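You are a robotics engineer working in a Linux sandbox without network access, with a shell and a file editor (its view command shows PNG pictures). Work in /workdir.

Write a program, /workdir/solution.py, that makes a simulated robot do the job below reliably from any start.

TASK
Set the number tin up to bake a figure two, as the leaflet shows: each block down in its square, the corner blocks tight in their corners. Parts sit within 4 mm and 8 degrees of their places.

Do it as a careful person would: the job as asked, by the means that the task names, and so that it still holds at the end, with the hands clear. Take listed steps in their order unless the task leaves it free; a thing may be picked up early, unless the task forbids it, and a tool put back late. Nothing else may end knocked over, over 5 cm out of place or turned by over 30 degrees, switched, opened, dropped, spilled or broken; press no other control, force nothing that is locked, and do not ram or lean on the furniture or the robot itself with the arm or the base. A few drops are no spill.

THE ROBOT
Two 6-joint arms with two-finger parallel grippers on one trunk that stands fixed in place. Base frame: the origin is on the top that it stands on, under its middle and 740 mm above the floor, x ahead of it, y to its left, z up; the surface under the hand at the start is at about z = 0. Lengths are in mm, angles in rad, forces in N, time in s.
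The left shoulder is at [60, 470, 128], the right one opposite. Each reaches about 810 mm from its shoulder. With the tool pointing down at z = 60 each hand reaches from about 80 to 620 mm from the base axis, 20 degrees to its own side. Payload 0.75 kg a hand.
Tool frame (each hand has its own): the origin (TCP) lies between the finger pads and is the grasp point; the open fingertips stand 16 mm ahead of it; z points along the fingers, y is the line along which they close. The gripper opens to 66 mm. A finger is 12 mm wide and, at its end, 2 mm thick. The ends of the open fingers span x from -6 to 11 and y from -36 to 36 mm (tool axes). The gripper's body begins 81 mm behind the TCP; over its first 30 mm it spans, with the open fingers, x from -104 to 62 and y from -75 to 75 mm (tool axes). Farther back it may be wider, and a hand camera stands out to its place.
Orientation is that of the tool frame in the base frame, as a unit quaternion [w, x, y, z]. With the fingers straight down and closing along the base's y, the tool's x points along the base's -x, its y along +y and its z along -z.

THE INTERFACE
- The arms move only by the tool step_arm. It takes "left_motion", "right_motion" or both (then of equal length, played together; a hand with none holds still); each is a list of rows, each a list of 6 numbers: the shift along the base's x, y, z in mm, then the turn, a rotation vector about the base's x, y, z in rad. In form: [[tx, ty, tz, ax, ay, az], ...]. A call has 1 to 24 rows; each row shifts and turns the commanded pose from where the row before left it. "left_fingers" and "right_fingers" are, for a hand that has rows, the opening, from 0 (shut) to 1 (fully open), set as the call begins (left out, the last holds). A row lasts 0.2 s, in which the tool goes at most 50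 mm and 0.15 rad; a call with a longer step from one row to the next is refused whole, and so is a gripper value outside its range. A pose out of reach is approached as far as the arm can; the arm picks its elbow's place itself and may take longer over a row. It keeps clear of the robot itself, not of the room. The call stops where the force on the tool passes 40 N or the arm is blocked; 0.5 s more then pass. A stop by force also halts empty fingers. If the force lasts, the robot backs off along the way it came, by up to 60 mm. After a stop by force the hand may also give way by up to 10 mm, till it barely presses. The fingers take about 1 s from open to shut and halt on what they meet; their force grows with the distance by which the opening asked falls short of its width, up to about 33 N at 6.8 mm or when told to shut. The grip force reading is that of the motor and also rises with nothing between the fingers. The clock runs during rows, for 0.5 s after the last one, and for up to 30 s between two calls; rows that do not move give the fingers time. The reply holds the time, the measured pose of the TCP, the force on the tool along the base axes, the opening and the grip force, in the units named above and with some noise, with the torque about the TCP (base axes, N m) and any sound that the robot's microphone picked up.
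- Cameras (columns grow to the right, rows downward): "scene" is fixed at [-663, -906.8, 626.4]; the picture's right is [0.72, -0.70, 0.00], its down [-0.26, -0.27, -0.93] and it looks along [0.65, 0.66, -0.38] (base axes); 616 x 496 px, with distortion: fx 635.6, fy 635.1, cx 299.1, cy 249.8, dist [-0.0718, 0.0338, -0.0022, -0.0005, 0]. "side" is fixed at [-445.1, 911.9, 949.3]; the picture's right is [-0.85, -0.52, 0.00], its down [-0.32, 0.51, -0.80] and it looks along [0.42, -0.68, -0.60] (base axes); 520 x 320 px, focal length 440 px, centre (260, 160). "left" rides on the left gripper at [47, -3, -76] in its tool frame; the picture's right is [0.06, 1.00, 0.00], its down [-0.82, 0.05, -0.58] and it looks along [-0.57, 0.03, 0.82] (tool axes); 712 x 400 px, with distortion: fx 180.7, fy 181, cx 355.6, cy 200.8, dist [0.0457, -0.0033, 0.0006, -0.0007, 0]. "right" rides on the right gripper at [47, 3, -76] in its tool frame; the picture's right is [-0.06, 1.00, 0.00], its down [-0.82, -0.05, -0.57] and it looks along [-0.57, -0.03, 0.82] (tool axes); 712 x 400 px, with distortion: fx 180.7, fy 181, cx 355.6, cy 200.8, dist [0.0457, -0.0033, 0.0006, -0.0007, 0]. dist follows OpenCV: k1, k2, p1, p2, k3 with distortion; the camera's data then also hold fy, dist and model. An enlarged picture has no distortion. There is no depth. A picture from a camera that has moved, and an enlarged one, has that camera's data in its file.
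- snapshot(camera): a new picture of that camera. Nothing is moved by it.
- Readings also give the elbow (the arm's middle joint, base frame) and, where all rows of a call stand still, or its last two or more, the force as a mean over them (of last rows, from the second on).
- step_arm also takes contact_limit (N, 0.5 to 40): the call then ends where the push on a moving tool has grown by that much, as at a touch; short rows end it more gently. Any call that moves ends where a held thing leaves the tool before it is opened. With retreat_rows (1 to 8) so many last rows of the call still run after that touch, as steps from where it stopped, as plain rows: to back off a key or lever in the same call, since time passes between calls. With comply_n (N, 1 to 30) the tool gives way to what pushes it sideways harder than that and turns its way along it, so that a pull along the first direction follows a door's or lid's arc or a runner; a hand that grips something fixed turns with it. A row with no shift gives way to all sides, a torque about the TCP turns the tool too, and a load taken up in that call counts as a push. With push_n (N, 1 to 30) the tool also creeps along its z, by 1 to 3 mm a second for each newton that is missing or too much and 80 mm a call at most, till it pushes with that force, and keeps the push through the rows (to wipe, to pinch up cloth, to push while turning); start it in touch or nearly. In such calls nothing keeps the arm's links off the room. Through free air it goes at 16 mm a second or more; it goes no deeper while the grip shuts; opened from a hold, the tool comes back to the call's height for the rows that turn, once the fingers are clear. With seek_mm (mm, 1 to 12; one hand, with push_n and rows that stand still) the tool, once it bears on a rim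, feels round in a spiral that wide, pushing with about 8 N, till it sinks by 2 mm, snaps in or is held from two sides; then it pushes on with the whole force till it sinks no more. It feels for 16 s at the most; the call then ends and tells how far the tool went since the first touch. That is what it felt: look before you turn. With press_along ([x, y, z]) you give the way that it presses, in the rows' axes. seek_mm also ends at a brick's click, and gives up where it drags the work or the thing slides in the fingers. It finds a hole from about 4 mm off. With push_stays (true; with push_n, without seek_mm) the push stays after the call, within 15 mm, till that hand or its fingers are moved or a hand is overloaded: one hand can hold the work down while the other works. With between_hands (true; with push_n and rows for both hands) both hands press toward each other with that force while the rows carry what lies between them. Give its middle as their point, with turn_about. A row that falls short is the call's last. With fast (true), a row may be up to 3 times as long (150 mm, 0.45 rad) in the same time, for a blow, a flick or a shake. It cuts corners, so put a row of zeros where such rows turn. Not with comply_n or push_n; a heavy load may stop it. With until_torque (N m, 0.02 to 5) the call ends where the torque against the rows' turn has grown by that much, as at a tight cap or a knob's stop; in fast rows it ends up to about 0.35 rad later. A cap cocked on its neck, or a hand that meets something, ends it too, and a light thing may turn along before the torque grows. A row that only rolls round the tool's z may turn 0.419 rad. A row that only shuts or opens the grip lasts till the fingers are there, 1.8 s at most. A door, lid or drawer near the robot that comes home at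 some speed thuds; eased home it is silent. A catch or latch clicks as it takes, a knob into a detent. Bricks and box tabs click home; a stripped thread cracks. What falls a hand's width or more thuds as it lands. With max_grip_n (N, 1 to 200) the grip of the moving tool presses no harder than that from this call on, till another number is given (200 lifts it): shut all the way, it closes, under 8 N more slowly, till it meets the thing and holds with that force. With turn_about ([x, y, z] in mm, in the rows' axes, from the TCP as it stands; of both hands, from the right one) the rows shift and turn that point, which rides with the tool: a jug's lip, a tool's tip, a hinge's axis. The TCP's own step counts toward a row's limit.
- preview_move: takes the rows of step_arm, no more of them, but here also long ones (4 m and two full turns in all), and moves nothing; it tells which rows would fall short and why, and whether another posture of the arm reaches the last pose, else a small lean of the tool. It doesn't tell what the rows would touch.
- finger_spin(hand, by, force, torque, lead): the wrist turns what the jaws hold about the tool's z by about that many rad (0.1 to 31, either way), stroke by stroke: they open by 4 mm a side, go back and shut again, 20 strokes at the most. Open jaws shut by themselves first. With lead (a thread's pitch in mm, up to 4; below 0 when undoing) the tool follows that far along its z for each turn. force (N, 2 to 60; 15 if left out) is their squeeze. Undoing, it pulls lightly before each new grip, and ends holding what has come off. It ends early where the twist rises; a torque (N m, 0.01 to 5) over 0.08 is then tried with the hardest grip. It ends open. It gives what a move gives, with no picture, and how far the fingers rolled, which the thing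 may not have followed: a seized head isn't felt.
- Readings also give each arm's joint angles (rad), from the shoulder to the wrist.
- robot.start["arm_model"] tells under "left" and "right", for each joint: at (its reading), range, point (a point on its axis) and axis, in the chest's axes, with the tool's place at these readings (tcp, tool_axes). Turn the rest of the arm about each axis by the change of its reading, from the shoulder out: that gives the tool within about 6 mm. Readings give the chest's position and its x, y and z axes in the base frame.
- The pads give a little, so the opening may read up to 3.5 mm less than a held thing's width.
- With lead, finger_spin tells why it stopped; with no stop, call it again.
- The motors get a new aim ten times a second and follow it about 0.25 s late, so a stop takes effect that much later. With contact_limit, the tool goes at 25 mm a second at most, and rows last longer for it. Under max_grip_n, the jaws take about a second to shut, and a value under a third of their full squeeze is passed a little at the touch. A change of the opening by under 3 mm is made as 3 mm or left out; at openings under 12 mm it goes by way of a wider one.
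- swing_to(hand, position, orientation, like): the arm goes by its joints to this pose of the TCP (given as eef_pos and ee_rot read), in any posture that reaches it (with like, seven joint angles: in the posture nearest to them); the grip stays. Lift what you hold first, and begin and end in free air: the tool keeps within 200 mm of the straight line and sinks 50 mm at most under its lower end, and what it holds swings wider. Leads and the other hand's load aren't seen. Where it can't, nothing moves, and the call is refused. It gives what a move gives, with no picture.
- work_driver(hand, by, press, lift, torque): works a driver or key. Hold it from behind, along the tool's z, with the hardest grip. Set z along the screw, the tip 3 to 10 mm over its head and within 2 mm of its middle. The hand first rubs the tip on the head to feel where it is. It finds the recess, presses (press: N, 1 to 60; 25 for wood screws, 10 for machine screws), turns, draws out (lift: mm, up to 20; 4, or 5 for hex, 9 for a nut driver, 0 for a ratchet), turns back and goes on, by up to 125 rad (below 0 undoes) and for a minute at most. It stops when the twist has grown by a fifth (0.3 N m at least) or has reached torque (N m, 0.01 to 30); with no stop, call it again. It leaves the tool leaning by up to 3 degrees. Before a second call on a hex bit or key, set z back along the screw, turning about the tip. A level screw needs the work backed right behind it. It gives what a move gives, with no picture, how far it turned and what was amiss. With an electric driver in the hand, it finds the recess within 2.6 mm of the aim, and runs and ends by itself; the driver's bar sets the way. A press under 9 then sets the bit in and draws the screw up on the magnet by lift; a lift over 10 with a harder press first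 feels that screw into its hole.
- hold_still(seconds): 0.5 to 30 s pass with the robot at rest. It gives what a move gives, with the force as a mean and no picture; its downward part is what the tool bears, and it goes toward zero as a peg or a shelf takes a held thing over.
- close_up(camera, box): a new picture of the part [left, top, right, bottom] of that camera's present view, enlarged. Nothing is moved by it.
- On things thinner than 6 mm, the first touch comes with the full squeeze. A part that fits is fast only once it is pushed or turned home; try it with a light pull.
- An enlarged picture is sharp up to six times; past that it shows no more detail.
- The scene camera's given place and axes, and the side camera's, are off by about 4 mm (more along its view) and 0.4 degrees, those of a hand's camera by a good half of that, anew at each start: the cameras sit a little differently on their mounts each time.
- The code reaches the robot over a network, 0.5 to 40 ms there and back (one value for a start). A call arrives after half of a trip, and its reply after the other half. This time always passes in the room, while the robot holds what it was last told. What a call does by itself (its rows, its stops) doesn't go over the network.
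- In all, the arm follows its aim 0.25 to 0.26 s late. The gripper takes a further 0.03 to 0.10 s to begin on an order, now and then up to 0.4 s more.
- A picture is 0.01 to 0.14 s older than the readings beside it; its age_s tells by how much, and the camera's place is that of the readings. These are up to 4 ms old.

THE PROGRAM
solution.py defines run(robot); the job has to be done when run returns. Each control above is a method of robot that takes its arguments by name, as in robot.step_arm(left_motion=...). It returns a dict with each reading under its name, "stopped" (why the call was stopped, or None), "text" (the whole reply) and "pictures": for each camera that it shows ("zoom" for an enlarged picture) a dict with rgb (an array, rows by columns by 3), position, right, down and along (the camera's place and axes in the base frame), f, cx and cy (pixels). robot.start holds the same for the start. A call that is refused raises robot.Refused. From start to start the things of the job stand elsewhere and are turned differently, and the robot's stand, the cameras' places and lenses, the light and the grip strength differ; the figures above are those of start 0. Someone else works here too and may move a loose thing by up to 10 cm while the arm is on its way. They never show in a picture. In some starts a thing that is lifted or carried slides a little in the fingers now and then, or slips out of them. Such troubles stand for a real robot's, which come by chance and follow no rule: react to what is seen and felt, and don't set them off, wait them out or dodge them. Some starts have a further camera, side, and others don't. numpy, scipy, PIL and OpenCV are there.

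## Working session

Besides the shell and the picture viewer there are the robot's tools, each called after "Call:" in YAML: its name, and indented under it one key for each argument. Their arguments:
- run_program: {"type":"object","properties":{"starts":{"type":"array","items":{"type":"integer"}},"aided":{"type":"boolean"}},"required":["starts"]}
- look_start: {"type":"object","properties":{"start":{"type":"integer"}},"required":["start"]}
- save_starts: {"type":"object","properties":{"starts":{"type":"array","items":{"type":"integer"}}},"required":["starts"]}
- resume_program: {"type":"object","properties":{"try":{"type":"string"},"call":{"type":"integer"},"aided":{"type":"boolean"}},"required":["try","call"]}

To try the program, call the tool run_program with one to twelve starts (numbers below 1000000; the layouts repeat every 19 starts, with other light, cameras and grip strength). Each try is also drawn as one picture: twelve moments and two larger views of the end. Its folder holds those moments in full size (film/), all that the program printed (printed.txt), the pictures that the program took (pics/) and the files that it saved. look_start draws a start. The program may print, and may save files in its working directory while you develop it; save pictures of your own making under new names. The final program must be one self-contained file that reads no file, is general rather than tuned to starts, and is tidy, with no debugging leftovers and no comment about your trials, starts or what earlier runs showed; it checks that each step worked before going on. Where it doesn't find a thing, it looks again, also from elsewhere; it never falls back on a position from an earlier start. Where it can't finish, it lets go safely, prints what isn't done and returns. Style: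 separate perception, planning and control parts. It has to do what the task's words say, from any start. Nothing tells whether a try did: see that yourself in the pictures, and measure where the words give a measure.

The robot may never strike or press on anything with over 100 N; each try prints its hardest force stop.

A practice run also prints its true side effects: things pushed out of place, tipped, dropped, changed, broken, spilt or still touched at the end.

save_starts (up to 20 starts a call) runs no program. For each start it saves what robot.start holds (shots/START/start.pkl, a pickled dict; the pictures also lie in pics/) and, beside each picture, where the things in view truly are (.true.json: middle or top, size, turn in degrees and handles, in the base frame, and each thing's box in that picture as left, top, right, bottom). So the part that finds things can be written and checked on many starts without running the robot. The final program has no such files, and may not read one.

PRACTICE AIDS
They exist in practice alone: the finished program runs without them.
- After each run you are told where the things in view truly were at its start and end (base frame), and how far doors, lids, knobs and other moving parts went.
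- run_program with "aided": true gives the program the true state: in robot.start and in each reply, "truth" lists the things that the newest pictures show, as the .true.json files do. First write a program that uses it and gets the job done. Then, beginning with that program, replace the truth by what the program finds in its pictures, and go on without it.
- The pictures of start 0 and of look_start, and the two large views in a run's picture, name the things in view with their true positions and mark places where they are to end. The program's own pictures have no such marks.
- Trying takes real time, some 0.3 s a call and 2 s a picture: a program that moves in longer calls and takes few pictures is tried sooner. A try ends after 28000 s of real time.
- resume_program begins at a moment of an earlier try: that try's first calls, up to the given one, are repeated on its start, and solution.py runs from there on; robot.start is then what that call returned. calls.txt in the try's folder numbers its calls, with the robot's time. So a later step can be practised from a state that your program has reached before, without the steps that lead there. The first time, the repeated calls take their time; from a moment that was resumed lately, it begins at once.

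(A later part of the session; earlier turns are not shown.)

```bash
cd /workdir; ls; ls dev runs; wc -l dev/*.py; cat dev/p0_base.py dev/p1_shapes.py
```

```text
dev
mont.py
pics
runs
shots
solution.py
start0
tr.py
dev:
build.sh
devlib.py
fit0.py
fit1.py
fit2.py
kin.py
old_p0_base.py
p0_base.py
p1_shapes.py
p2_see.py
p3_find.py
p4_plan.py
p5_control.py
t1.py
t2.py
t3.py
t4.py
t5.py
t6.py
x1.py
x2.py
x3.py
x_ctl.py

runs:
002_start4
003_start4
004_start1
005_start4
006_start4
007_start4
008_start4
009_start19
009_start20
009_start21
009_start22
009_start23
009_start24
009_start25
009_start26
009_start27
009_start28
   21 dev/devlib.py
   29 dev/fit0.py
   51 dev/fit1.py
   83 dev/fit2.py
   36 dev/kin.py
  137 dev/old_p0_base.py
  167 dev/p0_base.py
  172 dev/p1_shapes.py
  251 dev/p2_see.py
  128 dev/p3_find.py
  182 dev/p4_plan.py
  130 dev/p5_control.py
    9 dev/t1.py
   33 dev/t2.py
   18 dev/t3.py
    9 dev/t4.py
   12 dev/t5.py
   22 dev/t6.py
   40 dev/x1.py
   16 dev/x2.py
   20 dev/x3.py
   43 dev/x_ctl.py
 1609 total
"""Sets the number tin up for a figure two with two arms and their hand cameras.

Lengths are in mm and angles in rad. A pose is a 4 x 4 matrix. The parts of this file:
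geometry, the things' shapes, perception, planning, control, and the job itself.
"""
from dataclasses import dataclass, field
from functools import cached_property, lru_cache

import cv2
import numpy as np
from scipy.ndimage import gaussian_filter1d
from scipy.spatial import ConvexHull
from scipy.spatial.transform import Rotation

# ======================================================================================
# Geometry
# ======================================================================================

X, Y, Z = np.eye(3)
DEG = np.pi / 180


def length(v):
    return np.linalg.norm(v, axis=-1)


def dot(a, b):
    return np.sum(a * b, -1)


def unit(v):
    return np.asarray(v, float) / np.maximum(length(v), 1e-12)[..., None]


def turn(vector):
    """The rotation matrix of a rotation vector."""
    return Rotation.from_rotvec(vector).as_matrix()


def turn_vector(matrix):
    return Rotation.from_matrix(matrix).as_rotvec()


def angle_between(a, b):
    return np.arccos(np.clip(dot(unit(a), unit(b)), -1, 1))


def turn_between(a, b):
    """The smallest rotation that takes direction a to direction b."""
    return turn(unit(np.cross(a, b) + 1e-9 * X) * angle_between(a, b))


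def wrap(angle, period=2 * np.pi):
    return (angle + period / 2) % period - period / 2


def pose(position=(0, 0, 0), rotation=np.eye(3)):
    """One pose, or a stack of them if positions or rotations are stacked."""
    stack = np.broadcast_shapes(np.shape(position)[:-1], np.shape(rotation)[:-2])
    result = np.zeros(stack + (4, 4))
    result[..., :3, :3], result[..., :3, 3], result[..., 3, 3] = rotation, position, 1
    return result


def flat_pose(x, y, z, yaw):
    return pose((x, y, z), turn(Z * yaw))


def inverse(t):
    return np.linalg.inv(t)


def rotate(t, vectors):
    return np.asarray(vectors, float) @ np.swapaxes(t[..., :3, :3], -1, -2)


def apply(t, points):
    """Points of a pose's frame in the outer frame; a stack of poses gives a stack of them."""
    return rotate(t, points) + (t[..., None, :3, 3] if np.ndim(points) > 1 else t[..., :3, 3])


def shifted(t, shift):
    return pose(t[..., :3, 3] + shift, t[..., :3, :3])


def turned(t, spin, pivot):
    """Pose t turned by a rotation vector about a point."""
    return pose(pivot - turn(spin) @ pivot, turn(spin)) @ t


def yaw_of(t):
    return float(np.arctan2(t[1, 0] - t[0, 1], t[0, 0] + t[1, 1]))


def tilt_of(t):
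    return angle_between(t[..., :3, 2], Z)


def difference(a, b):
    """The shift and the turn (a rotation vector) that take pose a to pose b."""
    return b[:3, 3] - a[:3, 3], turn_vector(b[:3, :3] @ a[:3, :3].T)


def blend(a, b, share):
    shift, spin = difference(a, b)
    return pose(a[:3, 3] + share * shift, turn(share * spin) @ a[:3, :3])


def grid(*axes):
    return np.stack(np.meshgrid(*axes, indexing="ij"), -1).reshape(-1, len(axes)).astype(float)


def spaced(a, b, step, margin=0.0):
    """Points along the segment from a to b that keep a margin from its ends."""
    a, b = np.asarray(a, float), np.asarray(b, float)
    count = max(2, round((length(b - a) - 2 * margin) / step) + 1)
    return a + np.linspace(margin, length(b - a) - margin, count)[:, None] * unit(b - a)


def compass(count):
    """Level unit vectors, evenly spread."""
    angles = np.arange(count) * 2 * np.pi / count
    return np.c_[np.cos(angles), np.sin(angles), np.zeros(count)]


class Solid:
    """The convex hull of some corners."""

    def __init__(self, corners):
        self.corners = np.asarray(corners, float)
        planes = np.unique(np.round(ConvexHull(self.corners).equations, 4) + 0.0, axis=0)
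        self.normals, self.offsets = planes[:, :3], -planes[:, 3]

    @classmethod
    def prism(cls, outline, low, high):
        return cls([(p[0], p[1], z) for z in (low, high) for p in outline])

    @classmethod
    def box(cls, xs, ys, zs):
        return cls(grid(xs, ys, zs))

    def distance(self, points):
        """A lower bound of the points' distance from the solid, below 0 inside it."""
        return np.max(points @ self.normals.T - self.offsets, -1)

    def hides(self, eye, points, grow):
        """Whether the solid, grown on all sides, lies between the eye and each point."""
        rate = (points - eye) @ self.normals.T
        rate[np.abs(rate) < 1e-9] = 1e-9
        crossing = (self.offsets + grow - self.normals @ eye) / rate
        enter = np.max(np.where(rate < 0, crossing, 0.0), -1)
        leave = np.min(np.where(rate > 0, crossing, 1.0), -1)
        return enter < leave

    def edges(self):
        """Each edge as its two ends and the normals of the two faces that meet in it."""
        on_face = np.abs(self.corners @ self.normals.T - self.offsets) < 0.1
        for i, j in zip(*np.triu_indices(len(self.corners), 1)):
            faces = self.normals[on_face[i] & on_face[j]]
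            if len(faces) == 2:
                yield self.corners[i], self.corners[j], faces[0], faces[1]

    @cached_property
    def wire(self):
        """Points along all edges."""
        return np.unique(np.vstack([spaced(a, b, 12) for a, b, _, _ in self.edges()]), axis=0)


# ======================================================================================
# Shapes
# ======================================================================================

PITCH = 52.0            # of the tin's squares
TIN_FLOOR = 4.0         # heights above the table
TIN_RIB = 5.5
TIN_RIM = 50.0
BOARD_TOP = 8.0
BLOCK_HALF = 25.5
BLOCK_FOOT = 6.4        # heights above a block's underside
BLOCK_TOP = 46.0
KNOB_TOP = 66.0
KNOB_RADIUS = 7.5
FINGER_TIP = 16.0       # ahead of the TCP
FULL_OPENING = 66.0

# How a line of a shape shows in a picture.
EDGE = 0                # any change of colour
CURVE = 1               # the same, but only where it is the shape's outline
SHADE = 2               # dark inside and light outside
RIM = 3                 # the same, but only where it is the shape's outline
RIDGE = 4               # a thin light line


class Shape:
    """Solids that fill a thing, and points along the lines that it shows in a picture.

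    Each line is (points, tangents, one face's normal, the other's, rounding radius, kind).
    """

    def __init__(self, solids, lines):
        self.solids = solids
        self.corners = np.vstack([solid.corners for solid in solids])
        self.points, self.tangents, self.first, self.second = (
            np.vstack([np.broadcast_to(line[i], line[0].shape) for line in lines])
            for i in range(4))
        self.radii, self.kinds = (
            np.concatenate([np.full(len(line[0]), line[i]) for line in lines]) for i in (4, 5))

    def facing(self, eyes):
        """Which line points show from each eye, and which of them are on the outline."""
        first, second = (eyes @ normals.T > dot(normals, self.points)
                         for normals in (self.first, self.second))
        outline = first != second
        shows = first | second | (self.kinds == SHADE)
        return np.where(np.isin(self.kinds, (CURVE, RIM)), outline, shows), outline

    def lines_from(self, eye):
        """Points, tangents, outward directions, kinds and outline flags of what the eye sees."""
        shows, outline = self.facing(eye)
        middle = self.first + self.second
        axis = self.points - (self.radii / (1 + dot(self.first, self.second)))[:, None] * middle
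        grazing = unit(np.cross(axis - eye, self.tangents))
        grazing *= np.sign(dot(grazing, middle))[:, None]
        outward = np.where(outline[:, None], grazing, unit(middle))
        points = axis + self.radii[:, None] * outward
        for solid in self.solids:
            shows &= (self.kinds == RIM) | ~solid.hides(eye, points, -0.4)
        return tuple(a[shows] for a in (points, self.tangents, outward, self.kinds, outline))


def lines_of(solid, step, margin, radius=0.0, wanted=lambda a, b: True):
    return [(spaced(a, b, step, min(margin, length(b - a) / 3)), unit(b - a), n, m, radius, EDGE)
            for a, b, n, m in solid.edges() if wanted(a, b)]


class BlockShape(Shape):
    """A block on an inset foot with a knob on top. Its origin is its square's middle, below."""

    def __init__(self, name, tint, outline, foot, knob, turns):
        self.name, self.tint = name, tint
        self.knob = np.array([*knob, 0.0])
        self.symmetries = pose(rotation=turn(np.outer(np.arange(turns) * 2 * np.pi / turns, Z)))
        self.body = Solid.prism(outline, BLOCK_FOOT, BLOCK_TOP)
        self.middle = self.body.corners.mean(0)
        foot, ring = Solid.prism(foot, 0, BLOCK_FOOT), compass(16)
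        head = Solid.prism(self.knob + KNOB_RADIUS * ring, 52, 64.5)
        neck = Solid.prism(self.knob + 5.75 * ring, BLOCK_TOP, KNOB_TOP)
        lines = lines_of(self.body, 3.3, 4, 0.35)
        lines += lines_of(foot, 5, 5, 0.35, lambda a, b: a[2] == b[2] == 0)
        around = np.cross(Z, ring)
        lines += [(self.knob + 6 * ring + KNOB_TOP * Z, around, Z, unit(ring + Z), 0, EDGE),
                  (self.knob + KNOB_RADIUS * ring + 64.5 * Z, around, unit(ring + Z), ring, 0, EDGE),
                  (self.knob + KNOB_RADIUS * ring + 52 * Z, around, -Z, ring, 0, CURVE),
                  (self.knob + 5.75 * ring + BLOCK_TOP * Z, around, ring, ring, 0, EDGE)]
        lines += [(spaced(a, b, 3, 1.5), Z, n, m, KNOB_RADIUS, CURVE)
                  for a, b, n, m in head.edges() if a[2] != b[2]]
        super().__init__([self.body, foot, head, neck], lines)


def square_shape():
    corners = grid((-1, 1), (-1, 1))
    return BlockShape("square", 1, BLOCK_HALF * corners, 24.0 * corners, (0, 0), 4)


def corner_shape():
    """Half a square, with its right angle at (-x, -y)."""
    corners = np.array([(-1, -1), (1, -1), (-1, 1)])
    foot = [(-24, -24), (21.9, -24), (-24, 21.9)]
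    return BlockShape("corner", -1, BLOCK_HALF * corners, foot, (-10.45, -10.45), 1)


def tin_shape():
    """The tin's x runs from the figure's foot to its head; its origin is on the table."""
    half = np.array([2.5, 1.5, 0]) * PITCH
    solids, lines = [], []
    for out in compass(4).round():
        along = np.cross(Z, out)
        middle, side = out * half, along * half
        solids.append(Solid([middle + a * out + b * (side + 4 * along) + c * Z
                             for a, b, c in grid((0, 4), (-1, 1), (0, TIN_RIM))]))
        wall = spaced(middle - side, middle + side, 4, 5)
        lines += [(wall - 0.55 * out + (TIN_FLOOR + 0.2) * Z, along, -out, -out, 0, SHADE),
                  (wall + 5.05 * out + TIN_RIM * Z, along, out, Z, 2, RIM)]
    for across, along, count in ((X, Y, 5), (Y, X, 3)):
        for i in range(1, count):
            middle = (i - count / 2) * PITCH * across + TIN_RIB * Z
            rib = spaced(middle - along * half, middle + along * half, 4, 4)
            lines.append((rib, along, Z, Z, 0, RIDGE))
    return Shape(solids, lines)


def board_shape():
    board = Solid.box((-100, 100), (-100, 100), (0, BOARD_TOP))
    return Shape([board], lines_of(board, 6, 8, 0, lambda a, b: a[2] == b[2] > 0))


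def leaflet_shape():
    """A sheet that leans back, toward +x, on a prop; its origin is the middle of its foot."""
    stand = Solid([(x, y, z) for y in (-210, 210) for x, z in ((0, 0), (134, 265), (193, 0))])
    return Shape([stand], lines_of(stand, 10, 10, 0, lambda a, b: max(a[0], b[0]) < 150))


@lru_cache
def fingers_shape(opening):
    """Both fingers in the tool's frame. Sections are x from, x to, y from, y to and z."""
    taper = ((-2, 8.5, 0, 1.5, FINGER_TIP), (-22, 20, 5, 23, -37))
    belly = ((-22, 21, 5, 23, -37), (-25, 26, 5, 24, -43), (-25, 26, 5, 24, -50),
             (-20, 20, 5, 28, -76))
    outline = (((8.4, 1.1, FINGER_TIP), (11.9, 11.9, -4), X),
               ((8.4, 0.1, FINGER_TIP), (-1.6, 0.1, FINGER_TIP), -Y),
               ((-1.6, 0.1, FINGER_TIP), (-8.8, 2.1, -4), -Y))
    solids, lines, out = [], [], Y * opening / 2
    for side in ((1, 1, 1), (1, -1, 1)):
        solids += [Solid([(out + (x, y, s[4])) * side for s in part for x in s[:2] for y in s[2:4]])
                   for part in (taper, belly)]
        for a, b, normal in outline:
            a, b, normal = (out + a) * side, (out + b) * side, normal * side
            lines.append((spaced(a, b, 1.5, 2), unit(b - a), normal, normal, 0, SHADE))
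    return Shape(solids, lines)


SQUARE, CORNER = square_shape(), corner_shape()
TIN, BOARD, LEAFLET = tin_shape(), board_shape(), leaflet_shape()


@dataclass(eq=False)
class Thing:
    shape: Shape
    pose: np.ndarray

    def distance(self, points):
        local = apply(inverse(self.pose), points)
        return np.min([solid.distance(local) for solid in self.shape.solids], 0)

    def hides(self, eye, points, grow=1.5):
        back = inverse(self.pose)
        eye, points = apply(back, eye), apply(back, points)
        return np.any([solid.hides(eye, points, grow) for solid in self.shape.solids], 0)
```

```bash
cd /workdir; cat dev/p2_see.py dev/p3_find.py
```

```text
# ======================================================================================
# Perception
# ======================================================================================

TINT_LIMIT = 0.06       # a block's colour begins here
DIRECTIONS = 8          # of the edges that a search tells apart


def sample(image, pixels):
    """The image's values at fractional pixels, which come in an array of rows."""
    pixels = pixels.astype(np.float32)
    return cv2.remap(image, pixels[..., 0], pixels[..., 1], cv2.INTER_LINEAR,
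                     borderMode=cv2.BORDER_REPLICATE)


class View:
    """A picture of a hand's camera, with where the hand and its fingers were.

    reading is the tool's pose as the robot told it, tool is where the fingers really are
    thought to be, and offset is how far they lie from their nominal place before the camera.
    """

    def __init__(self, picture, reading, tool, offset, opening, white=None):
        axes = np.c_[picture["right"], picture["down"], picture["along"]]
        camera = pose(picture["position"], Rotation.from_matrix(axes).as_matrix())
        self.mount = shifted(inverse(reading) @ camera, -offset)
        self.tool, self.opening = tool, opening
        self.focal = np.array([picture["f"], picture.get("fy", picture["f"])])
        self.centre = np.array([picture["cx"], picture["cy"]])
        self.distortion = picture.get("dist")
        self.rgb = np.asarray(picture["rgb"], np.float32)
        self.size = np.array(self.rgb.shape[1::-1])
        self.white = self.find_white() if white is None else white

    @property
    def camera(self):
        return self.tool @ self.mount

    @property
    def eye(self):
        return self.camera[:3, 3]

    @property
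    def fingers(self):
        return Thing(fingers_shape(round(self.opening)), self.tool)

    def find_white(self):
        """The colour that grey things have in this picture."""
        colours = self.rgb[::3, ::3].reshape(-1, 3) + 1
        light = colours.mean(1)
        plain = (np.ptp(colours, axis=1) < 0.25 * light) & (light > 60) & (light < 240)
        return np.median(colours[plain] / light[plain, None], 0) if plain.any() else np.ones(3)

    @cached_property
    def tint(self):
        """Above 0 where the picture is pink, below 0 where it is teal."""
        red, green, _ = cv2.split(cv2.GaussianBlur(self.rgb / self.white, (0, 0), 0.8))
        return ((red - green) / (red + green + 30)).astype(np.float32)

    @cached_property
    def edge_distances(self):
        """For each direction, how many pixels away the nearest edge of that direction is."""
        smooth = cv2.GaussianBlur(self.rgb, (0, 0), 1.0)
        across, down = cv2.Sobel(smooth, -1, 1, 0), cv2.Sobel(smooth, -1, 0, 1)
        edges = cv2.Canny(across.astype(np.int16), down.astype(np.int16), 10, 22, L2gradient=True)
        slope = np.arctan2(2 * dot(across, down), dot(across, across) - dot(down, down)) / 2
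        step = np.pi / DIRECTIONS
        return np.array([cv2.distanceTransform(
            np.uint8((edges == 0) | (np.abs(wrap(slope + np.pi / 2 - i * step, np.pi)) > step)),
            cv2.DIST_L2, 3) for i in range(DIRECTIONS)])

    def project(self, points):
        local = (points - self.eye) @ self.camera[:3, :3]
        flat = local[..., :2] / np.maximum(local[..., 2:], 1e-3)
        if self.distortion is not None:
            k1, k2, p1, p2, _ = self.distortion
            x, y = flat[..., 0], flat[..., 1]
            r = np.minimum(x * x + y * y, 6.5)
            gain = 1 + k1 * r + k2 * r * r
            flat = np.stack([x * gain + 2 * p1 * x * y + p2 * (r + 2 * x * x),
                             y * gain + 2 * p2 * x * y + p1 * (r + 2 * y * y)], -1)
        return flat * self.focal + self.centre

    def scale(self, point):
        """Pixels to the mm at a point."""
        return self.focal[0] / max((point - self.eye) @ self.camera[:3, 2], 30.0)

    def frames(self, pixels, margin=3):
        return np.all((pixels >= margin) & (pixels < self.size - 1 - margin), -1)

    def cells(self, pixels):
        """The rows and columns to look pixels up with."""
        whole = np.clip(pixels + 0.5, 0, self.size - 1).astype(int)
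        return whole[..., 1], whole[..., 0]

    def sees(self, points, obstacles=()):
        seen = self.frames(self.project(points))
        for thing in (self.fingers, *obstacles):
            if seen.any():
                seen[seen] = ~thing.hides(self.eye, points[seen])
        return seen

    def cover(self, things, grow=0):
        """The pixels that these things take up, with a margin of so many more."""
        mask = np.zeros(self.size[::-1], np.uint8)
        for thing in things:
            for solid in thing.shape.solids:
                points = apply(thing.pose, solid.wire)
                points = points[(points - self.eye) @ self.camera[:3, 2] > 5]
                if len(points) > 2:
                    pixels = np.clip(self.project(points), -20000, 20000).round().astype(np.int32)
                    cv2.fillConvexPoly(mask, cv2.convexHull(pixels), 1)
        return cv2.dilate(mask, np.ones((2 * grow + 1,) * 2, np.uint8)) > 0

    @cached_property
    def free(self):
        """The pixels that the fingers leave free."""
        return ~self.cover([self.fingers], round(self.focal[0] / 60))


@dataclass
class Fit:
    """A thing's pose as a picture shows it."""
    pose: np.ndarray
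    hits: int           # line points that lie on a line of the picture
    support: float      # their share of those that should show
    spread: np.ndarray  # the covariance of shift and turn, about the pivot
    pivot: np.ndarray

    def doubt(self, point):
        """By how many mm a point of the thing may be off."""
        lever = np.c_[np.eye(3), np.cross(np.eye(3), point - self.pivot).T]
        return float(np.sqrt(np.linalg.eigvalsh(lever @ self.spread @ lever.T)[-1]))


def match_lines(view, shape, at, obstacles, reach):
    """Looks across each line of a shape at this pose, reach pixels far, for its picture.

    Returns the line points in view, the pixel directions across them, how far along those
    the picture has the line, and whether it has one.
    """
    points, tangents, outward, kinds, outline = shape.lines_from(apply(inverse(at), view.eye))
    points, tangents, outward = apply(at, points), rotate(at, tangents), rotate(at, outward)
    seen = view.frames(view.project(points)) if obstacles is None else view.sees(points, obstacles)
    points, tangents, outward, kinds, outline = (
        a[seen] for a in (points, tangents, outward, kinds, outline))
    if not len(points):
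        return points, np.zeros((0, 2)), np.zeros(0), np.zeros(0, bool)
    pixels = view.project(points)
    along = unit(view.project(points + 0.3 * tangents) - pixels)
    across = along[:, ::-1] * (-1, 1)
    across *= np.where(dot(view.project(points + 0.3 * outward) - pixels, across) < 0, -1, 1)[:, None]

    step = 0.5 if reach < 6 else 1.0
    offsets = np.arange(-np.ceil(reach + 4), np.ceil(reach + 4) + 0.1, step)
    track = pixels[:, None] + across[:, None] * offsets[:, None]
    colours = np.mean([sample(view.rgb, track + side * along[:, None]) for side in (-1, 0, 1)], 0)
    slopes = gaussian_filter1d(colours, 0.9 / step, 1, order=1) / step
    response = np.where(np.isin(kinds, (SHADE, RIM))[:, None], slopes.mean(2), length(slopes) / 1.5)
    ridges = kinds == RIDGE
    response[ridges] = -gaussian_filter1d(colours[ridges].mean(2), 1.1 / step, 1, order=2) / step ** 2
    found = response > 1.5
    if isinstance(shape, BlockShape):
        tints = shape.tint * sample(view.tint, track)
        fading = -gaussian_filter1d(np.clip(tints, 0, 2.5 * TINT_LIMIT), 1.2 / step, 1, order=1) / step
        response = np.sqrt(response) + 100 * outline[:, None] * np.maximum(fading, 0) * (reach > 3)
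        found &= np.roll(tints, round(2 / step), 1) > TINT_LIMIT / 2
    found &= (response >= np.roll(response, 1, 1)) & (response >= np.roll(response, -1, 1))
    worth = np.where(found & (np.abs(offsets) <= reach), response, 0)
    best = np.argmax(worth * np.exp(-0.5 * (offsets / reach) ** 2), 1)
    rows = np.arange(len(best))
    before, peak, after = (response[rows, best + i] for i in (-1, 0, 1))
    between = np.clip(0.5 * (before - after) / np.minimum(before - 2 * peak + after, -1e-6), -1, 1)
    return points, across, offsets[best] + step * between, worth[rows, best] > 0


def fit_shape(views, shape, guess, obstacles, reach, leeway):
    """Moves a shape from a guessed pose till its lines lie on those of the pictures.

    reach (mm) is how far the lines are first looked for. leeway tells how far the guess may
    be off: in mm along, and in rad about, the base's three axes. With obstacles None, not
    even the fingers count as hiding anything.
    """
    at, stiffness = guess, np.diag(1 / np.asarray(leeway, float) ** 2)
    middle = shape.points.mean(0)
    for stage in (*(reach * 0.6 ** np.arange(np.log(1.2 / reach) / np.log(0.6))), 1.0, 0.7):
        pivot, rows, gaps, slack, total = apply(at, middle), [], [], [], 0
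        for view in views:
            pixel_reach = max(2.0, stage * view.scale(pivot))
            points, across, gap, found = match_lines(view, shape, at, obstacles, pixel_reach)
            total += len(points)
            points, across = points[found], across[found]
            pull = np.stack([dot(view.project(points + 0.1 * axis) - view.project(points), across)
                             for axis in np.eye(3)], -1) / 0.1
            rows.append(np.c_[pull, np.cross(points - pivot, pull)])
            gaps.append(gap[found])
            slack.append(np.full(len(points), pixel_reach / 4))
        rows, gaps, slack = np.vstack(rows), np.concatenate(gaps), np.concatenate(slack)
        moved = np.r_[pivot - apply(guess, middle), difference(guess, at)[1]]
        change, misses = np.zeros(6), gaps / 2
        for _ in range(6):
            weights = 1 / (slack ** 2 + misses ** 2) / 2
            spread = np.linalg.inv(rows.T @ (rows * weights[:, None]) + stiffness)
            change = spread @ (rows.T @ (weights * gaps) - stiffness @ moved)
            misses = gaps - rows @ change
        at = shifted(turned(at, change[3:], pivot), change[:3])
    hits = int(np.sum(np.abs(misses) < 2 * slack))
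    return Fit(at, hits, hits / max(total, 1), spread, pivot)


def line_scores(view, shape, poses, blocked, tolerance, every=4):
    """For each pose, how many line points have an edge of the picture near, and how many show."""
    points, tangents = shape.points[::every], shape.tangents[::every]
    near, showing = np.zeros((2, len(poses)))
    for i in range(0, len(poses), 2000):
        some = poses[i:i + 2000]
        eyes = np.einsum("nji,nj->ni", some[:, :3, :3], view.eye - some[:, :3, 3])
        pixels = view.project(apply(some, points))
        run = view.project(apply(some, points + tangents)) - pixels
        direction = np.round(np.arctan2(run[..., 1], run[..., 0]) * DIRECTIONS / np.pi).astype(int)
        cells = view.cells(pixels)
        shows = shape.facing(eyes)[0][:, ::every] & view.frames(pixels) & ~blocked[cells]
        limit = max(2.0, tolerance * view.scale(some[:, :3, 3].mean(0)))
        distance = view.edge_distances[(direction % DIRECTIONS, *cells)]
        near[i:i + 2000] = np.sum(shows * np.maximum(1 - distance / limit, 0), 1)
        showing[i:i + 2000] = shows.sum(1)
    return near, showing


def best_apart(poses, scores, points, count, apart):
    """The best poses, of which no two put all the points within so many mm of each other."""
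    order = np.argsort(-scores)[:4000]
    placed, chosen = apply(poses[order], points), []
    while len(order) and len(chosen) < count:
        chosen.append(poses[order[0]])
        far = length(placed - placed[0]).max(1) > apart
        order, placed = order[far], placed[far]
    return chosen


def find_flat(views, shape, places, yaws, obstacles, tolerance, leeway):
    """Searches for a thing that stands level on the table at one of these places."""
    spots = np.c_[places, np.zeros(len(places))]
    poses = pose(spots[:, None], turn(np.outer(yaws, Z))[None]).reshape(-1, 4, 4)
    near, showing = np.sum([line_scores(view, shape, poses, ~view.free | view.cover(obstacles),
                                        tolerance, len(shape.points) // 60) for view in views], 0)
    guesses = best_apart(poses, near / (showing + 20), shape.corners, 8, 2 * tolerance)
    fits = [fit_shape(views, shape, guess, obstacles, 2 * tolerance, leeway) for guess in guesses]
    return max(fits, key=lambda fit: fit.hits * fit.support)


def find_fingers(views):
    """How far the fingers lie from where the views have them, in the tool's frame, or None."""
    fits = [fit_shape([view], view.fingers.shape, view.tool, None, 7, (4, 4, 4, 1e-4, 1e-4, 1e-4))
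            for view in views]
    offsets = [apply(inverse(view.tool), fit.pose[:3, 3])
               for view, fit in zip(views, fits) if fit.support > 0.75]
    return np.median(offsets, 0) if offsets else None


def find_tin(view, obstacles):
    places = grid(np.arange(80, 520, 8), np.arange(-300, 300, 8))
    places = places[view.sees(np.c_[places, np.zeros(len(places))])]
    if not len(places):
        return None
    fit = find_flat([view], TIN, places, np.arange(-40, 41, 4) * DEG, obstacles, 8,
                    (30, 30, 10, 0.1, 0.1, 0.1))
    return fit if fit.support > 0.55 and fit.hits > 200 and tilt_of(fit.pose) < 12 * DEG else None


def find_leaflet(views, obstacles):
    places = grid(np.arange(300, 640, 12), np.arange(-300, 300, 12))
    fit = find_flat(views, LEAFLET, places, np.arange(-30, 31, 3) * DEG, obstacles, 10,
                    (20, 20, 3, 0.01, 0.01, 0.1))
    return Thing(LEAFLET, fit.pose) if fit.support > 0.45 and fit.hits > 30 else None


def find_board(views, side, obstacles):
    """The board that the blocks came on, on the left (side 1) or on the right (side -1)."""
    places = grid(np.arange(120, 480, 6), side * np.arange(80, 460, 6))
    fit = find_flat(views, BOARD, places, np.arange(-45, 45, 3) * DEG, obstacles, 5,
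                    (10, 10, 2, 0.005, 0.005, 0.1))
    return Thing(BOARD, fit.pose) if fit.support > 0.4 and fit.hits > 40 else None


@lru_cache
def block_attitudes(shape, resting):
    """Rotations of a block: on its foot and on its sides if resting, or else all of them."""
    if resting:
        downs, yaws = [n for n in shape.body.normals if n[2] < 0.5], 36
    else:
        count, yaws = 90, 20
        heights, angles = np.linspace(-0.99, 0.99, count), 2.4 * np.arange(count)
        downs = np.c_[np.sqrt(1 - heights ** 2)[:, None] * np.c_[np.cos(angles), np.sin(angles)], heights]
    spins = turn(np.outer(np.arange(yaws) * 2 * np.pi / yaws, Z))
    attitudes = np.vstack([spins @ turn_between(down, -Z) for down in downs])
    if len(shape.symmetries) > 1:
        nearest = np.argmax([np.einsum("nij,ij->n", attitudes, twin[:3, :3] @ turn([0.1, 0.2, 0.3]))
                             for twin in shape.symmetries], 0)
        attitudes = attitudes[nearest == 0]
    return attitudes


class BlockSearch:
    """Finds the blocks of one shape in one picture, one after the other."""

    def __init__(self, view, shape, obstacles):
        self.view, self.shape, self.obstacles = view, shape, list(obstacles)
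        self.coloured = shape.tint * view.tint > TINT_LIMIT
        self.inside = np.vstack([shape.middle + 0.75 * (shape.body.corners - shape.middle),
                                 shape.knob + 57 * Z])

    def all(self, level=5.0, thorough=False):
        """The blocks that rest at about this height, each with its fit."""
        view, found = self.view, []
        blocks = [thing for thing in self.obstacles if isinstance(thing.shape, BlockShape)]
        spots = grid(*(np.arange(-450, 450, 3) + middle for middle in view.eye[:2]), [level + 22])
        spots = spots[(spots[:, 0] > -80) & (spots[:, 0] < 700) & (np.abs(spots[:, 1]) < 650)]
        spots = spots[view.frames(view.project(spots))]
        spots = spots[self.coloured[view.cells(view.project(spots))]]
        spots = spots[view.sees(spots, [thing for thing in self.obstacles if thing.shape is LEAFLET])]
        while len(spots):
            left = np.uint8(self.coloured & view.free & ~view.cover(blocks, 2))
            depth = cv2.distanceTransform(left, cv2.DIST_L2, 3)[view.cells(view.project(spots))]
            depth /= view.focal[0] / ((spots - view.eye) @ view.camera[:3, 2])
            if depth.max() < 7:
                break
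            apart = length(spots - spots[np.argmax(depth)])
            fit = self.best_at(spots[(apart < 36) & (depth > 3)], level, thorough)
            if fit is not None:
                blocks.append(Thing(self.shape, fit.pose))
                self.obstacles.append(blocks[-1])
                found.append(fit)
            spots = spots[apart > (6 if fit else 25)]
        return found

    def best_at(self, spots, level, thorough):
        fits = self.fits_at(spots, level, True)
        if thorough and max(map(self.worth, fits), default=0) < 0.8:
            fits += self.fits_at(spots[::2], level, False)
        best = max(fits, key=self.worth, default=None)
        return best if best is not None and self.worth(best) > 0.5 else None

    def fits_at(self, spots, level, resting):
        """Fits from the likeliest poses that have the block's middle on the rays to these spots."""
        view, shape = self.view, self.shape
        attitudes = block_attitudes(shape, resting)
        heights = level - np.min(attitudes[:, 2] @ (shape.corners - shape.middle).T, 1)
        shares = (heights - view.eye[2]) / (spots[0, 2] - view.eye[2])
        middles = view.eye + shares[:, None, None] * (spots - view.eye)
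        poses = pose(middles - (attitudes @ shape.middle)[:, None], attitudes[:, None]).reshape(-1, 4, 4)
        blocked = ~view.free | view.cover([t for t in self.obstacles if isinstance(t.shape, BlockShape)])
        allowed = self.coloured | blocked | view.cover([t for t in self.obstacles if t.shape is TIN])
        pixels = view.project(apply(poses, self.inside))
        poses = poses[np.sum(view.frames(pixels) & ~allowed[view.cells(pixels)], 1) <= 1]
        if not len(poses):
            return []
        near, showing = line_scores(view, shape, poses, blocked, 4.5, 3)
        guesses = best_apart(poses, near / (showing + 8), self.inside, 14, 7)
        return [self.refit(guess, 5, 0.2) for guess in guesses]

    def refit(self, guess, reach, turn_leeway):
        return fit_shape([self.view], self.shape, guess, self.obstacles, reach,
                         [2 * reach] * 3 + [turn_leeway] * 3)

    def worth(self, fit):
        """Near 1 for a fit whose lines are all there and that is coloured all over."""
        thing, view = Thing(self.shape, fit.pose), self.view
        pixels = np.argwhere(view.cover([thing]) & view.free)[::7, ::-1]
        if len(pixels) < 20 or apply(fit.pose, self.shape.corners)[:, 2].min() < -12:
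            return 0.0
        grey = pixels[~self.coloured[pixels[:, 1], pixels[:, 0]]]
        rays = np.c_[(grey - view.centre) / view.focal, np.ones(len(grey))] @ view.camera[:3, :3].T
        depth = (apply(fit.pose, self.shape.middle) - view.eye) @ view.camera[:3, 2]
        bare = view.sees(view.eye + depth * rays, self.obstacles).sum() / len(pixels)
        sunk = max([-other.distance(apply(fit.pose, self.inside)).min() for other in self.obstacles] + [0])
        return fit.support * fit.hits / (fit.hits + 12) * 1.08 - 3 * max(bare - 0.04, 0) - 0.05 * sunk
```

```bash
cd /workdir; cat dev/p4_plan.py dev/p5_control.py
```

```text
# ======================================================================================
# Planning
# ======================================================================================

DOWN = np.diag([-1.0, 1.0, -1.0])           # the tool pointing down and closing along y
PAD = np.array([3.0, 0.0, 8.0])             # where the fingers hold a knob's middle
CAMERA = np.array([47.0, 0.0, -76.0])       # the hand's camera, in the tool's frame
SIGHT = unit([-0.1, 0.0, 1.0])              # the middle of what the fingers leave it to see
GRIP_OPENING = 40.0                         # of the fingers on their way round a knob
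HOLD_OPENING = 2 * KNOB_RADIUS

JOINT_LOW = np.array([-2.9, -1.2, 0.3, -2.0, 0.3, -2.85])
JOINT_HIGH = np.array([2.9, 1.33, 2.7, 2.0, 2.12, 2.85])


def about(axis, angles):
    return turn(np.multiply.outer(angles, axis))


class Hand:
    """An arm's geometry, and by how much its hand is really off what its motors tell.

    The joints are counted alike for both arms: swing, lean, bend, roll, pitch and spin.
    """

    def __init__(self, side, model, chest):
        points = np.array(model["point"], float)
        self.side, self.outward = side, np.sign(points[1, 1]) * Y
        self.shoulder = points[1] + chest
        self.upper, self.fore = length(points[3] - points[1]), length(points[5] - points[3])
        self.wrist = length(model["tcp"] - points[5])
        self.sag, self.rise, self.offset = np.eye(3), 0.0, np.zeros(3)

    def true(self, reading):
        """Where the fingers are at a reading of the tool's pose."""
        return pose(reading[..., :3, 3] + self.rise * Z,
                    self.sag @ reading[..., :3, :3]) @ pose(self.offset)

    def as_read(self, tool):
        tool = tool @ pose(-self.offset)
        return pose(tool[..., :3, 3] - self.rise * Z, self.sag.T @ tool[..., :3, :3])

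    def reading_at(self, joints):
        swing, lean, bend, roll, pitch, spin = np.moveaxis(joints, -1, 0)
        upper = about(Z, swing) @ about(Y, lean)
        fore = upper @ about(Y, bend)
        tool = fore @ about(Z, roll) @ about(Y, pitch) @ about(Z, spin)
        return pose(self.shoulder + self.upper * upper[..., 2] + self.fore * fore[..., 2]
                    + self.wrist * tool[..., 2], tool)

    def joints_at(self, reading):
        wrist = reading[..., :3, 3] - self.wrist * reading[..., :3, 2] - self.shoulder
        swing = np.arctan2(wrist[..., 1], wrist[..., 0])
        bend = np.arccos(np.clip((dot(wrist, wrist) - self.upper ** 2 - self.fore ** 2)
                                 / (2 * self.upper * self.fore), -1, 1))
        lean = angle_between(wrist, Z) - np.arctan2(self.fore * np.sin(bend),
                                                    self.upper + self.fore * np.cos(bend))
        rest = about(Y, -lean - bend) @ about(Z, -swing) @ reading[..., :3, :3]
        return np.stack([swing, lean, bend, np.arctan2(rest[..., 1, 2], rest[..., 0, 2]),
                         np.arccos(np.clip(rest[..., 2, 2], -1, 1)),
                         np.arctan2(rest[..., 2, 1], -rest[..., 2, 0])], -1)

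    def joints_for(self, tool):
        return self.joints_at(self.as_read(tool))

    def strain(self, tool):
        """How awkward poses of the tool are for the arm; infinite where they are out of reach."""
        joints = self.joints_for(tool)
        margins = np.minimum(joints - JOINT_LOW, JOINT_HIGH - joints)
        cost = np.sum(np.maximum(1 - margins / 0.3, 0) ** 2, -1) + 0.5 * joints[..., 3] ** 2
        return np.where(margins.min(-1) > 0, cost, np.inf)


def skin(xs, ys, zs, step=22):
    """Points all over the surface of a box."""
    spans = [np.linspace(a, b, int(np.ceil((b - a) / step)) + 1) for a, b in (xs, ys, zs)]
    points = grid(*spans)
    return points[np.any((points == points[0]) | (points == points[-1]), 1)]


GRIPPER_BODY = np.vstack([
    skin((-24, 30), (-75, 75), (-92, -63)),         # the fingers' rail
    skin((40, 62), (-12, 12), (-88, -66)),          # the camera
    skin((-30, 30), (-24, 24), (-225, -100), 32),   # the motors up to the wrist
    skin((-112, -60), (-22, 22), (-130, -90))])     # the housing opposite the camera


@lru_cache
def gripper_points(opening):
    """Points of the gripper in the tool's frame, and the room that each is to be given."""
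    fingers = np.vstack([solid.wire for solid in fingers_shape(opening).solids[::2]])
    room = np.r_[2 + 0.08 * (FINGER_TIP - fingers[:, 2]), np.full(len(GRIPPER_BODY), 9.0)]
    return np.vstack([fingers, GRIPPER_BODY]), room


def robot_itself(hands):
    """The post in the middle and the bases of the arms."""
    ring = compass(12)
    solids = [Solid.prism(48 * ring, 0, 105),
              Solid(np.vstack([24 * ring + (0, 0, 100), 24 * ring + (-190, 0, 600)]))]
    for hand in hands:
        foot = hand.shoulder * (1, 1, 0)
        solids += [Solid.prism(foot + 108 * ring, 0, 12), Solid.prism(foot + 72 * ring, 0, 80),
                   Solid.prism(foot + 50 * ring, 0, 420)]
    return [Thing(Shape([solid], lines_of(solid, 500, 0)), np.eye(4)) for solid in solids]


def room_around(points, things, enough=40.0):
    """How far points are from the table and from the nearest thing, if nearer than enough."""
    room = np.minimum(points[..., 2], enough)
    for thing in things:
        corners = apply(thing.pose, thing.shape.corners)
        near = np.all((points > corners.min(0) - enough) & (points < corners.max(0) + enough), -1)
        if near.any():
            room[near] = np.minimum(room[near], thing.distance(points[near]))
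    return room


def gripper_room(tools, opening, things):
    """By how many mm the gripper has more room than it needs, at each of these poses."""
    points, needed = gripper_points(round(opening))
    return np.min(room_around(apply(tools, points), things, 25.0) - needed, -1)


def crowding(room):
    return np.where(room < 0, np.inf, 2 * np.maximum(1 - room / 8, 0) ** 2)


def tool_attitudes(tilts, count=24):
    """The tool turned all round the upright, and tilted about the line along which it closes.

    At a tilt above 0 its camera is on the lower side. Returns the rotations and their tilts.
    """
    azimuth, tilt = grid(np.arange(count) * 2 * np.pi / count, np.array(tilts) * DEG).T
    return about(Z, azimuth) @ DOWN @ about(Y, -tilt), tilt


def plan_look(hand, now, target, distance, things, lowest=120.0, prefer=None):
    """A pose of the tool from which its camera sees a point from above, or None."""
    attitudes, _ = tool_attitudes((-15, 0, 10, 20, 30, 40, 50))
    tools = pose(target - attitudes @ (CAMERA + distance * SIGHT), attitudes)
    way = np.abs(hand.joints_for(tools) - hand.joints_for(now)).max(1)
    cost = (hand.strain(tools) + (angle_between(attitudes @ SIGHT, -Z) / 0.4) ** 2 + 0.3 * way
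            + crowding(gripper_room(tools, FULL_OPENING, things) - 8))
    if prefer is not None:
        cost += 8 * angle_between(attitudes[:, :, 0] * (1, 1, 0), prefer) ** 2
    cost[tools[:, 2, 3] < lowest] = np.inf
    return tools[np.argmin(cost)] if np.isfinite(cost.min()) else None


def plan_travel(hand, now, goal, opening, load, things):
    """The joints along a clear way between two poses; load is a thing in the tool's frame."""
    def way_over(stops):
        joints = hand.joints_for(np.array(stops))
        legs = [np.linspace(a, b, 2 + int(np.abs(b - a).max() / 0.03))[1:]
                for a, b in zip(joints, joints[1:])]
        return np.vstack([joints[:1], *legs])

    def least_room(joints):
        tools = hand.true(hand.reading_at(joints))
        room = gripper_room(tools, opening, things)
        if load is not None:
            carried = apply(tools @ load.pose, np.vstack([s.wire for s in load.shape.solids[:2]]))
            room = np.minimum(room, room_around(carried, things).min(1) - 3)
        return np.min(room - np.minimum(min(room[0], room[-1]) - 2, 5))

    def raised(tool, by):
        """The tool higher up, and drawn in as far as the arm needs it to get there."""
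        inward = unit((hand.shoulder - tool[:3, 3]) * (1, 1, 0))
        tools = shifted(tool, by * Z + np.outer((0, 15, 30, 60, 100), inward))
        return next(iter(tools[np.isfinite(hand.strain(tools))]), tool)

    routes = [[now, goal]] + [[now, raised(now, by), raised(goal, by), goal] for by in (25, 60, 110)]
    routes.append([now, raised(now, 60), resting_pose(hand), raised(goal, 60), goal])
    return next((way for way in map(way_over, routes) if least_room(way) >= 0), None)


def resting_pose(hand):
    """High up at the hand's own side, out of the other one's way."""
    return pose(hand.shoulder * (1, 1, 0) + (230, 0, 290), DOWN)


# ======================================================================================
# Control
# ======================================================================================

FRICTION = np.array([3, 9, 9, 3, 4, 4]) * 1e-3      # how far each joint trails its command
ROW_SHIFT, ROW_TURN = 34.0, 0.1                     # the most that a row of a way covers
STRIP = (178, 0, 534, 200)                          # the free part of a hand's picture


class Trouble(Exception):
    """A step did not go as planned."""


class Link:
    """The robot and its newest readings, which tell of both arms."""

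    def __init__(self, robot):
        self.robot, self.readings = robot, robot.start

    def step(self, **orders):
        try:
            self.readings = self.robot.step_arm(**orders)
        except self.robot.Refused as refusal:
            raise Trouble(f"a move was refused: {refusal}") from refusal
        return self.readings["stopped"]


class Arm:
    """Moves one hand, leading each joint by what its friction makes it trail."""

    def __init__(self, link, hand):
        self.link, self.hand, self.side = link, hand, hand.side
        self.wanted = self.joints       # the joints that were last asked for
        self.lead = np.zeros(6)         # how far the command is ahead of them
        self.touching = False
        self.white = None

    @property
    def reading(self):
        w, x, y, z = self.link.readings[f"{self.side}_ee_rot"]
        return pose(self.link.readings[f"{self.side}_eef_pos"],
                    Rotation.from_quat([x, y, z, w]).as_matrix())

    @property
    def tool(self):
        return self.hand.true(self.reading)

    @property
    def joints(self):
        return self.hand.joints_at(self.reading)

    @property
    def opening(self):
        return float(self.link.readings[f"{self.side}_gripper_width"])

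    def follow(self, way, touch=False, rest=2):
        """Goes through rows of joints. With touch, the way may end against something.

        A free arm takes its bearings from the readings before each move. One that touches
        something keeps those it had, so that it never presses harder from move to move.
        """
        before, rows = self.joints, []
        last = self.hand.reading_at(self.wanted + self.lead)
        moving = np.abs(way - self.wanted).max(0) > (0.0005, 0.0007, 0.0007, 0.002, 0.0015, 0.003)
        for joints in way:
            change = joints - self.wanted
            self.lead = np.where(moving & (np.abs(change) > 1e-5), np.sign(change) * FRICTION, self.lead)
            self.wanted = joints
            aim = self.hand.reading_at(joints + self.lead)
            rows.append(np.concatenate(difference(last, aim)).tolist())
            last = aim
        rows += [[0.0] * 6] * rest
        stopped = None
        for i in range(0, len(rows), 24):
            stopped = stopped or self.link.step(**{f"{self.side}_motion": rows[i:i + 24]})
        self.touching = touch and not stopped
        if not self.touching:
            went = self.joints - before
            slid = (np.abs(went) > 0.002) & (went * self.lead > 0)
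            trail = np.clip(self.wanted + self.lead - self.joints, -FRICTION, FRICTION)
            self.lead = np.zeros(6) if stopped else np.where(slid, self.lead, trail)
            self.wanted = self.joints
        if stopped:
            raise Trouble(f"the {self.side} arm was stopped: {stopped}")

    def travel(self, way):
        """Follows a finely spaced way of joints, easing in and out."""
        poses = self.hand.reading_at(way)
        steps = [difference(a, b) for a, b in zip(poses, poses[1:])]
        done = np.cumsum([0] + [max(length(shift) / ROW_SHIFT, length(spin) / ROW_TURN, 1e-6)
                                for shift, spin in steps])
        count = int(np.ceil(done[-1])) + 2
        pace = np.minimum(np.minimum(np.arange(count) + 1, count - np.arange(count)), 2)
        marks = np.cumsum(pace) / pace.sum() * done[-1]
        self.follow(np.stack([np.interp(marks, done, column) for column in way.T], -1))

    def move(self, *tools, step=20.0, touch=False):
        """Goes in straight lines through these poses of the tool, step mm a row."""
        at, poses = self.hand.true(self.hand.reading_at(self.wanted)), []
        for tool in tools:
            shift, spin = difference(at, tool)
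            count = int(np.ceil(max(length(shift) / step, length(spin) / (0.004 * step + 0.02), 1)))
            poses += [blend(at, tool, (i + 1) / count) for i in range(count)]
            at = tool
        way = self.hand.joints_for(np.array(poses))
        if np.abs(np.diff(np.vstack([self.wanted, way]), axis=0)).max() > 1.0:
            raise Trouble(f"the {self.side} arm has no straight way there")
        self.follow(way, touch)

    def settle(self, tool, point, within, tries=3):
        """Corrects the pose till a point of the tool's frame is within so many mm of its place."""
        for _ in range(tries):
            if length(apply(self.tool, point) - apply(tool, point)) > within:
                self.move(tool)

    def set_fingers(self, opening):
        self.link.step(**{f"{self.side}_motion": [[0.0] * 6] * 3,
                          f"{self.side}_fingers": opening / FULL_OPENING})
        if not self.touching:
            self.wanted = self.joints

    def look(self, box=STRIP):
        """A picture of the hand's camera: a part of it enlarged, or with box None all of it."""
        if box is None:
            picture = self.link.robot.snapshot(camera=self.side)["pictures"][self.side]
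        else:
            picture = self.link.robot.close_up(camera=self.side, box=list(box))["pictures"]["zoom"]
        return View(picture, self.reading, self.tool, self.hand.offset, self.opening, self.white)
```

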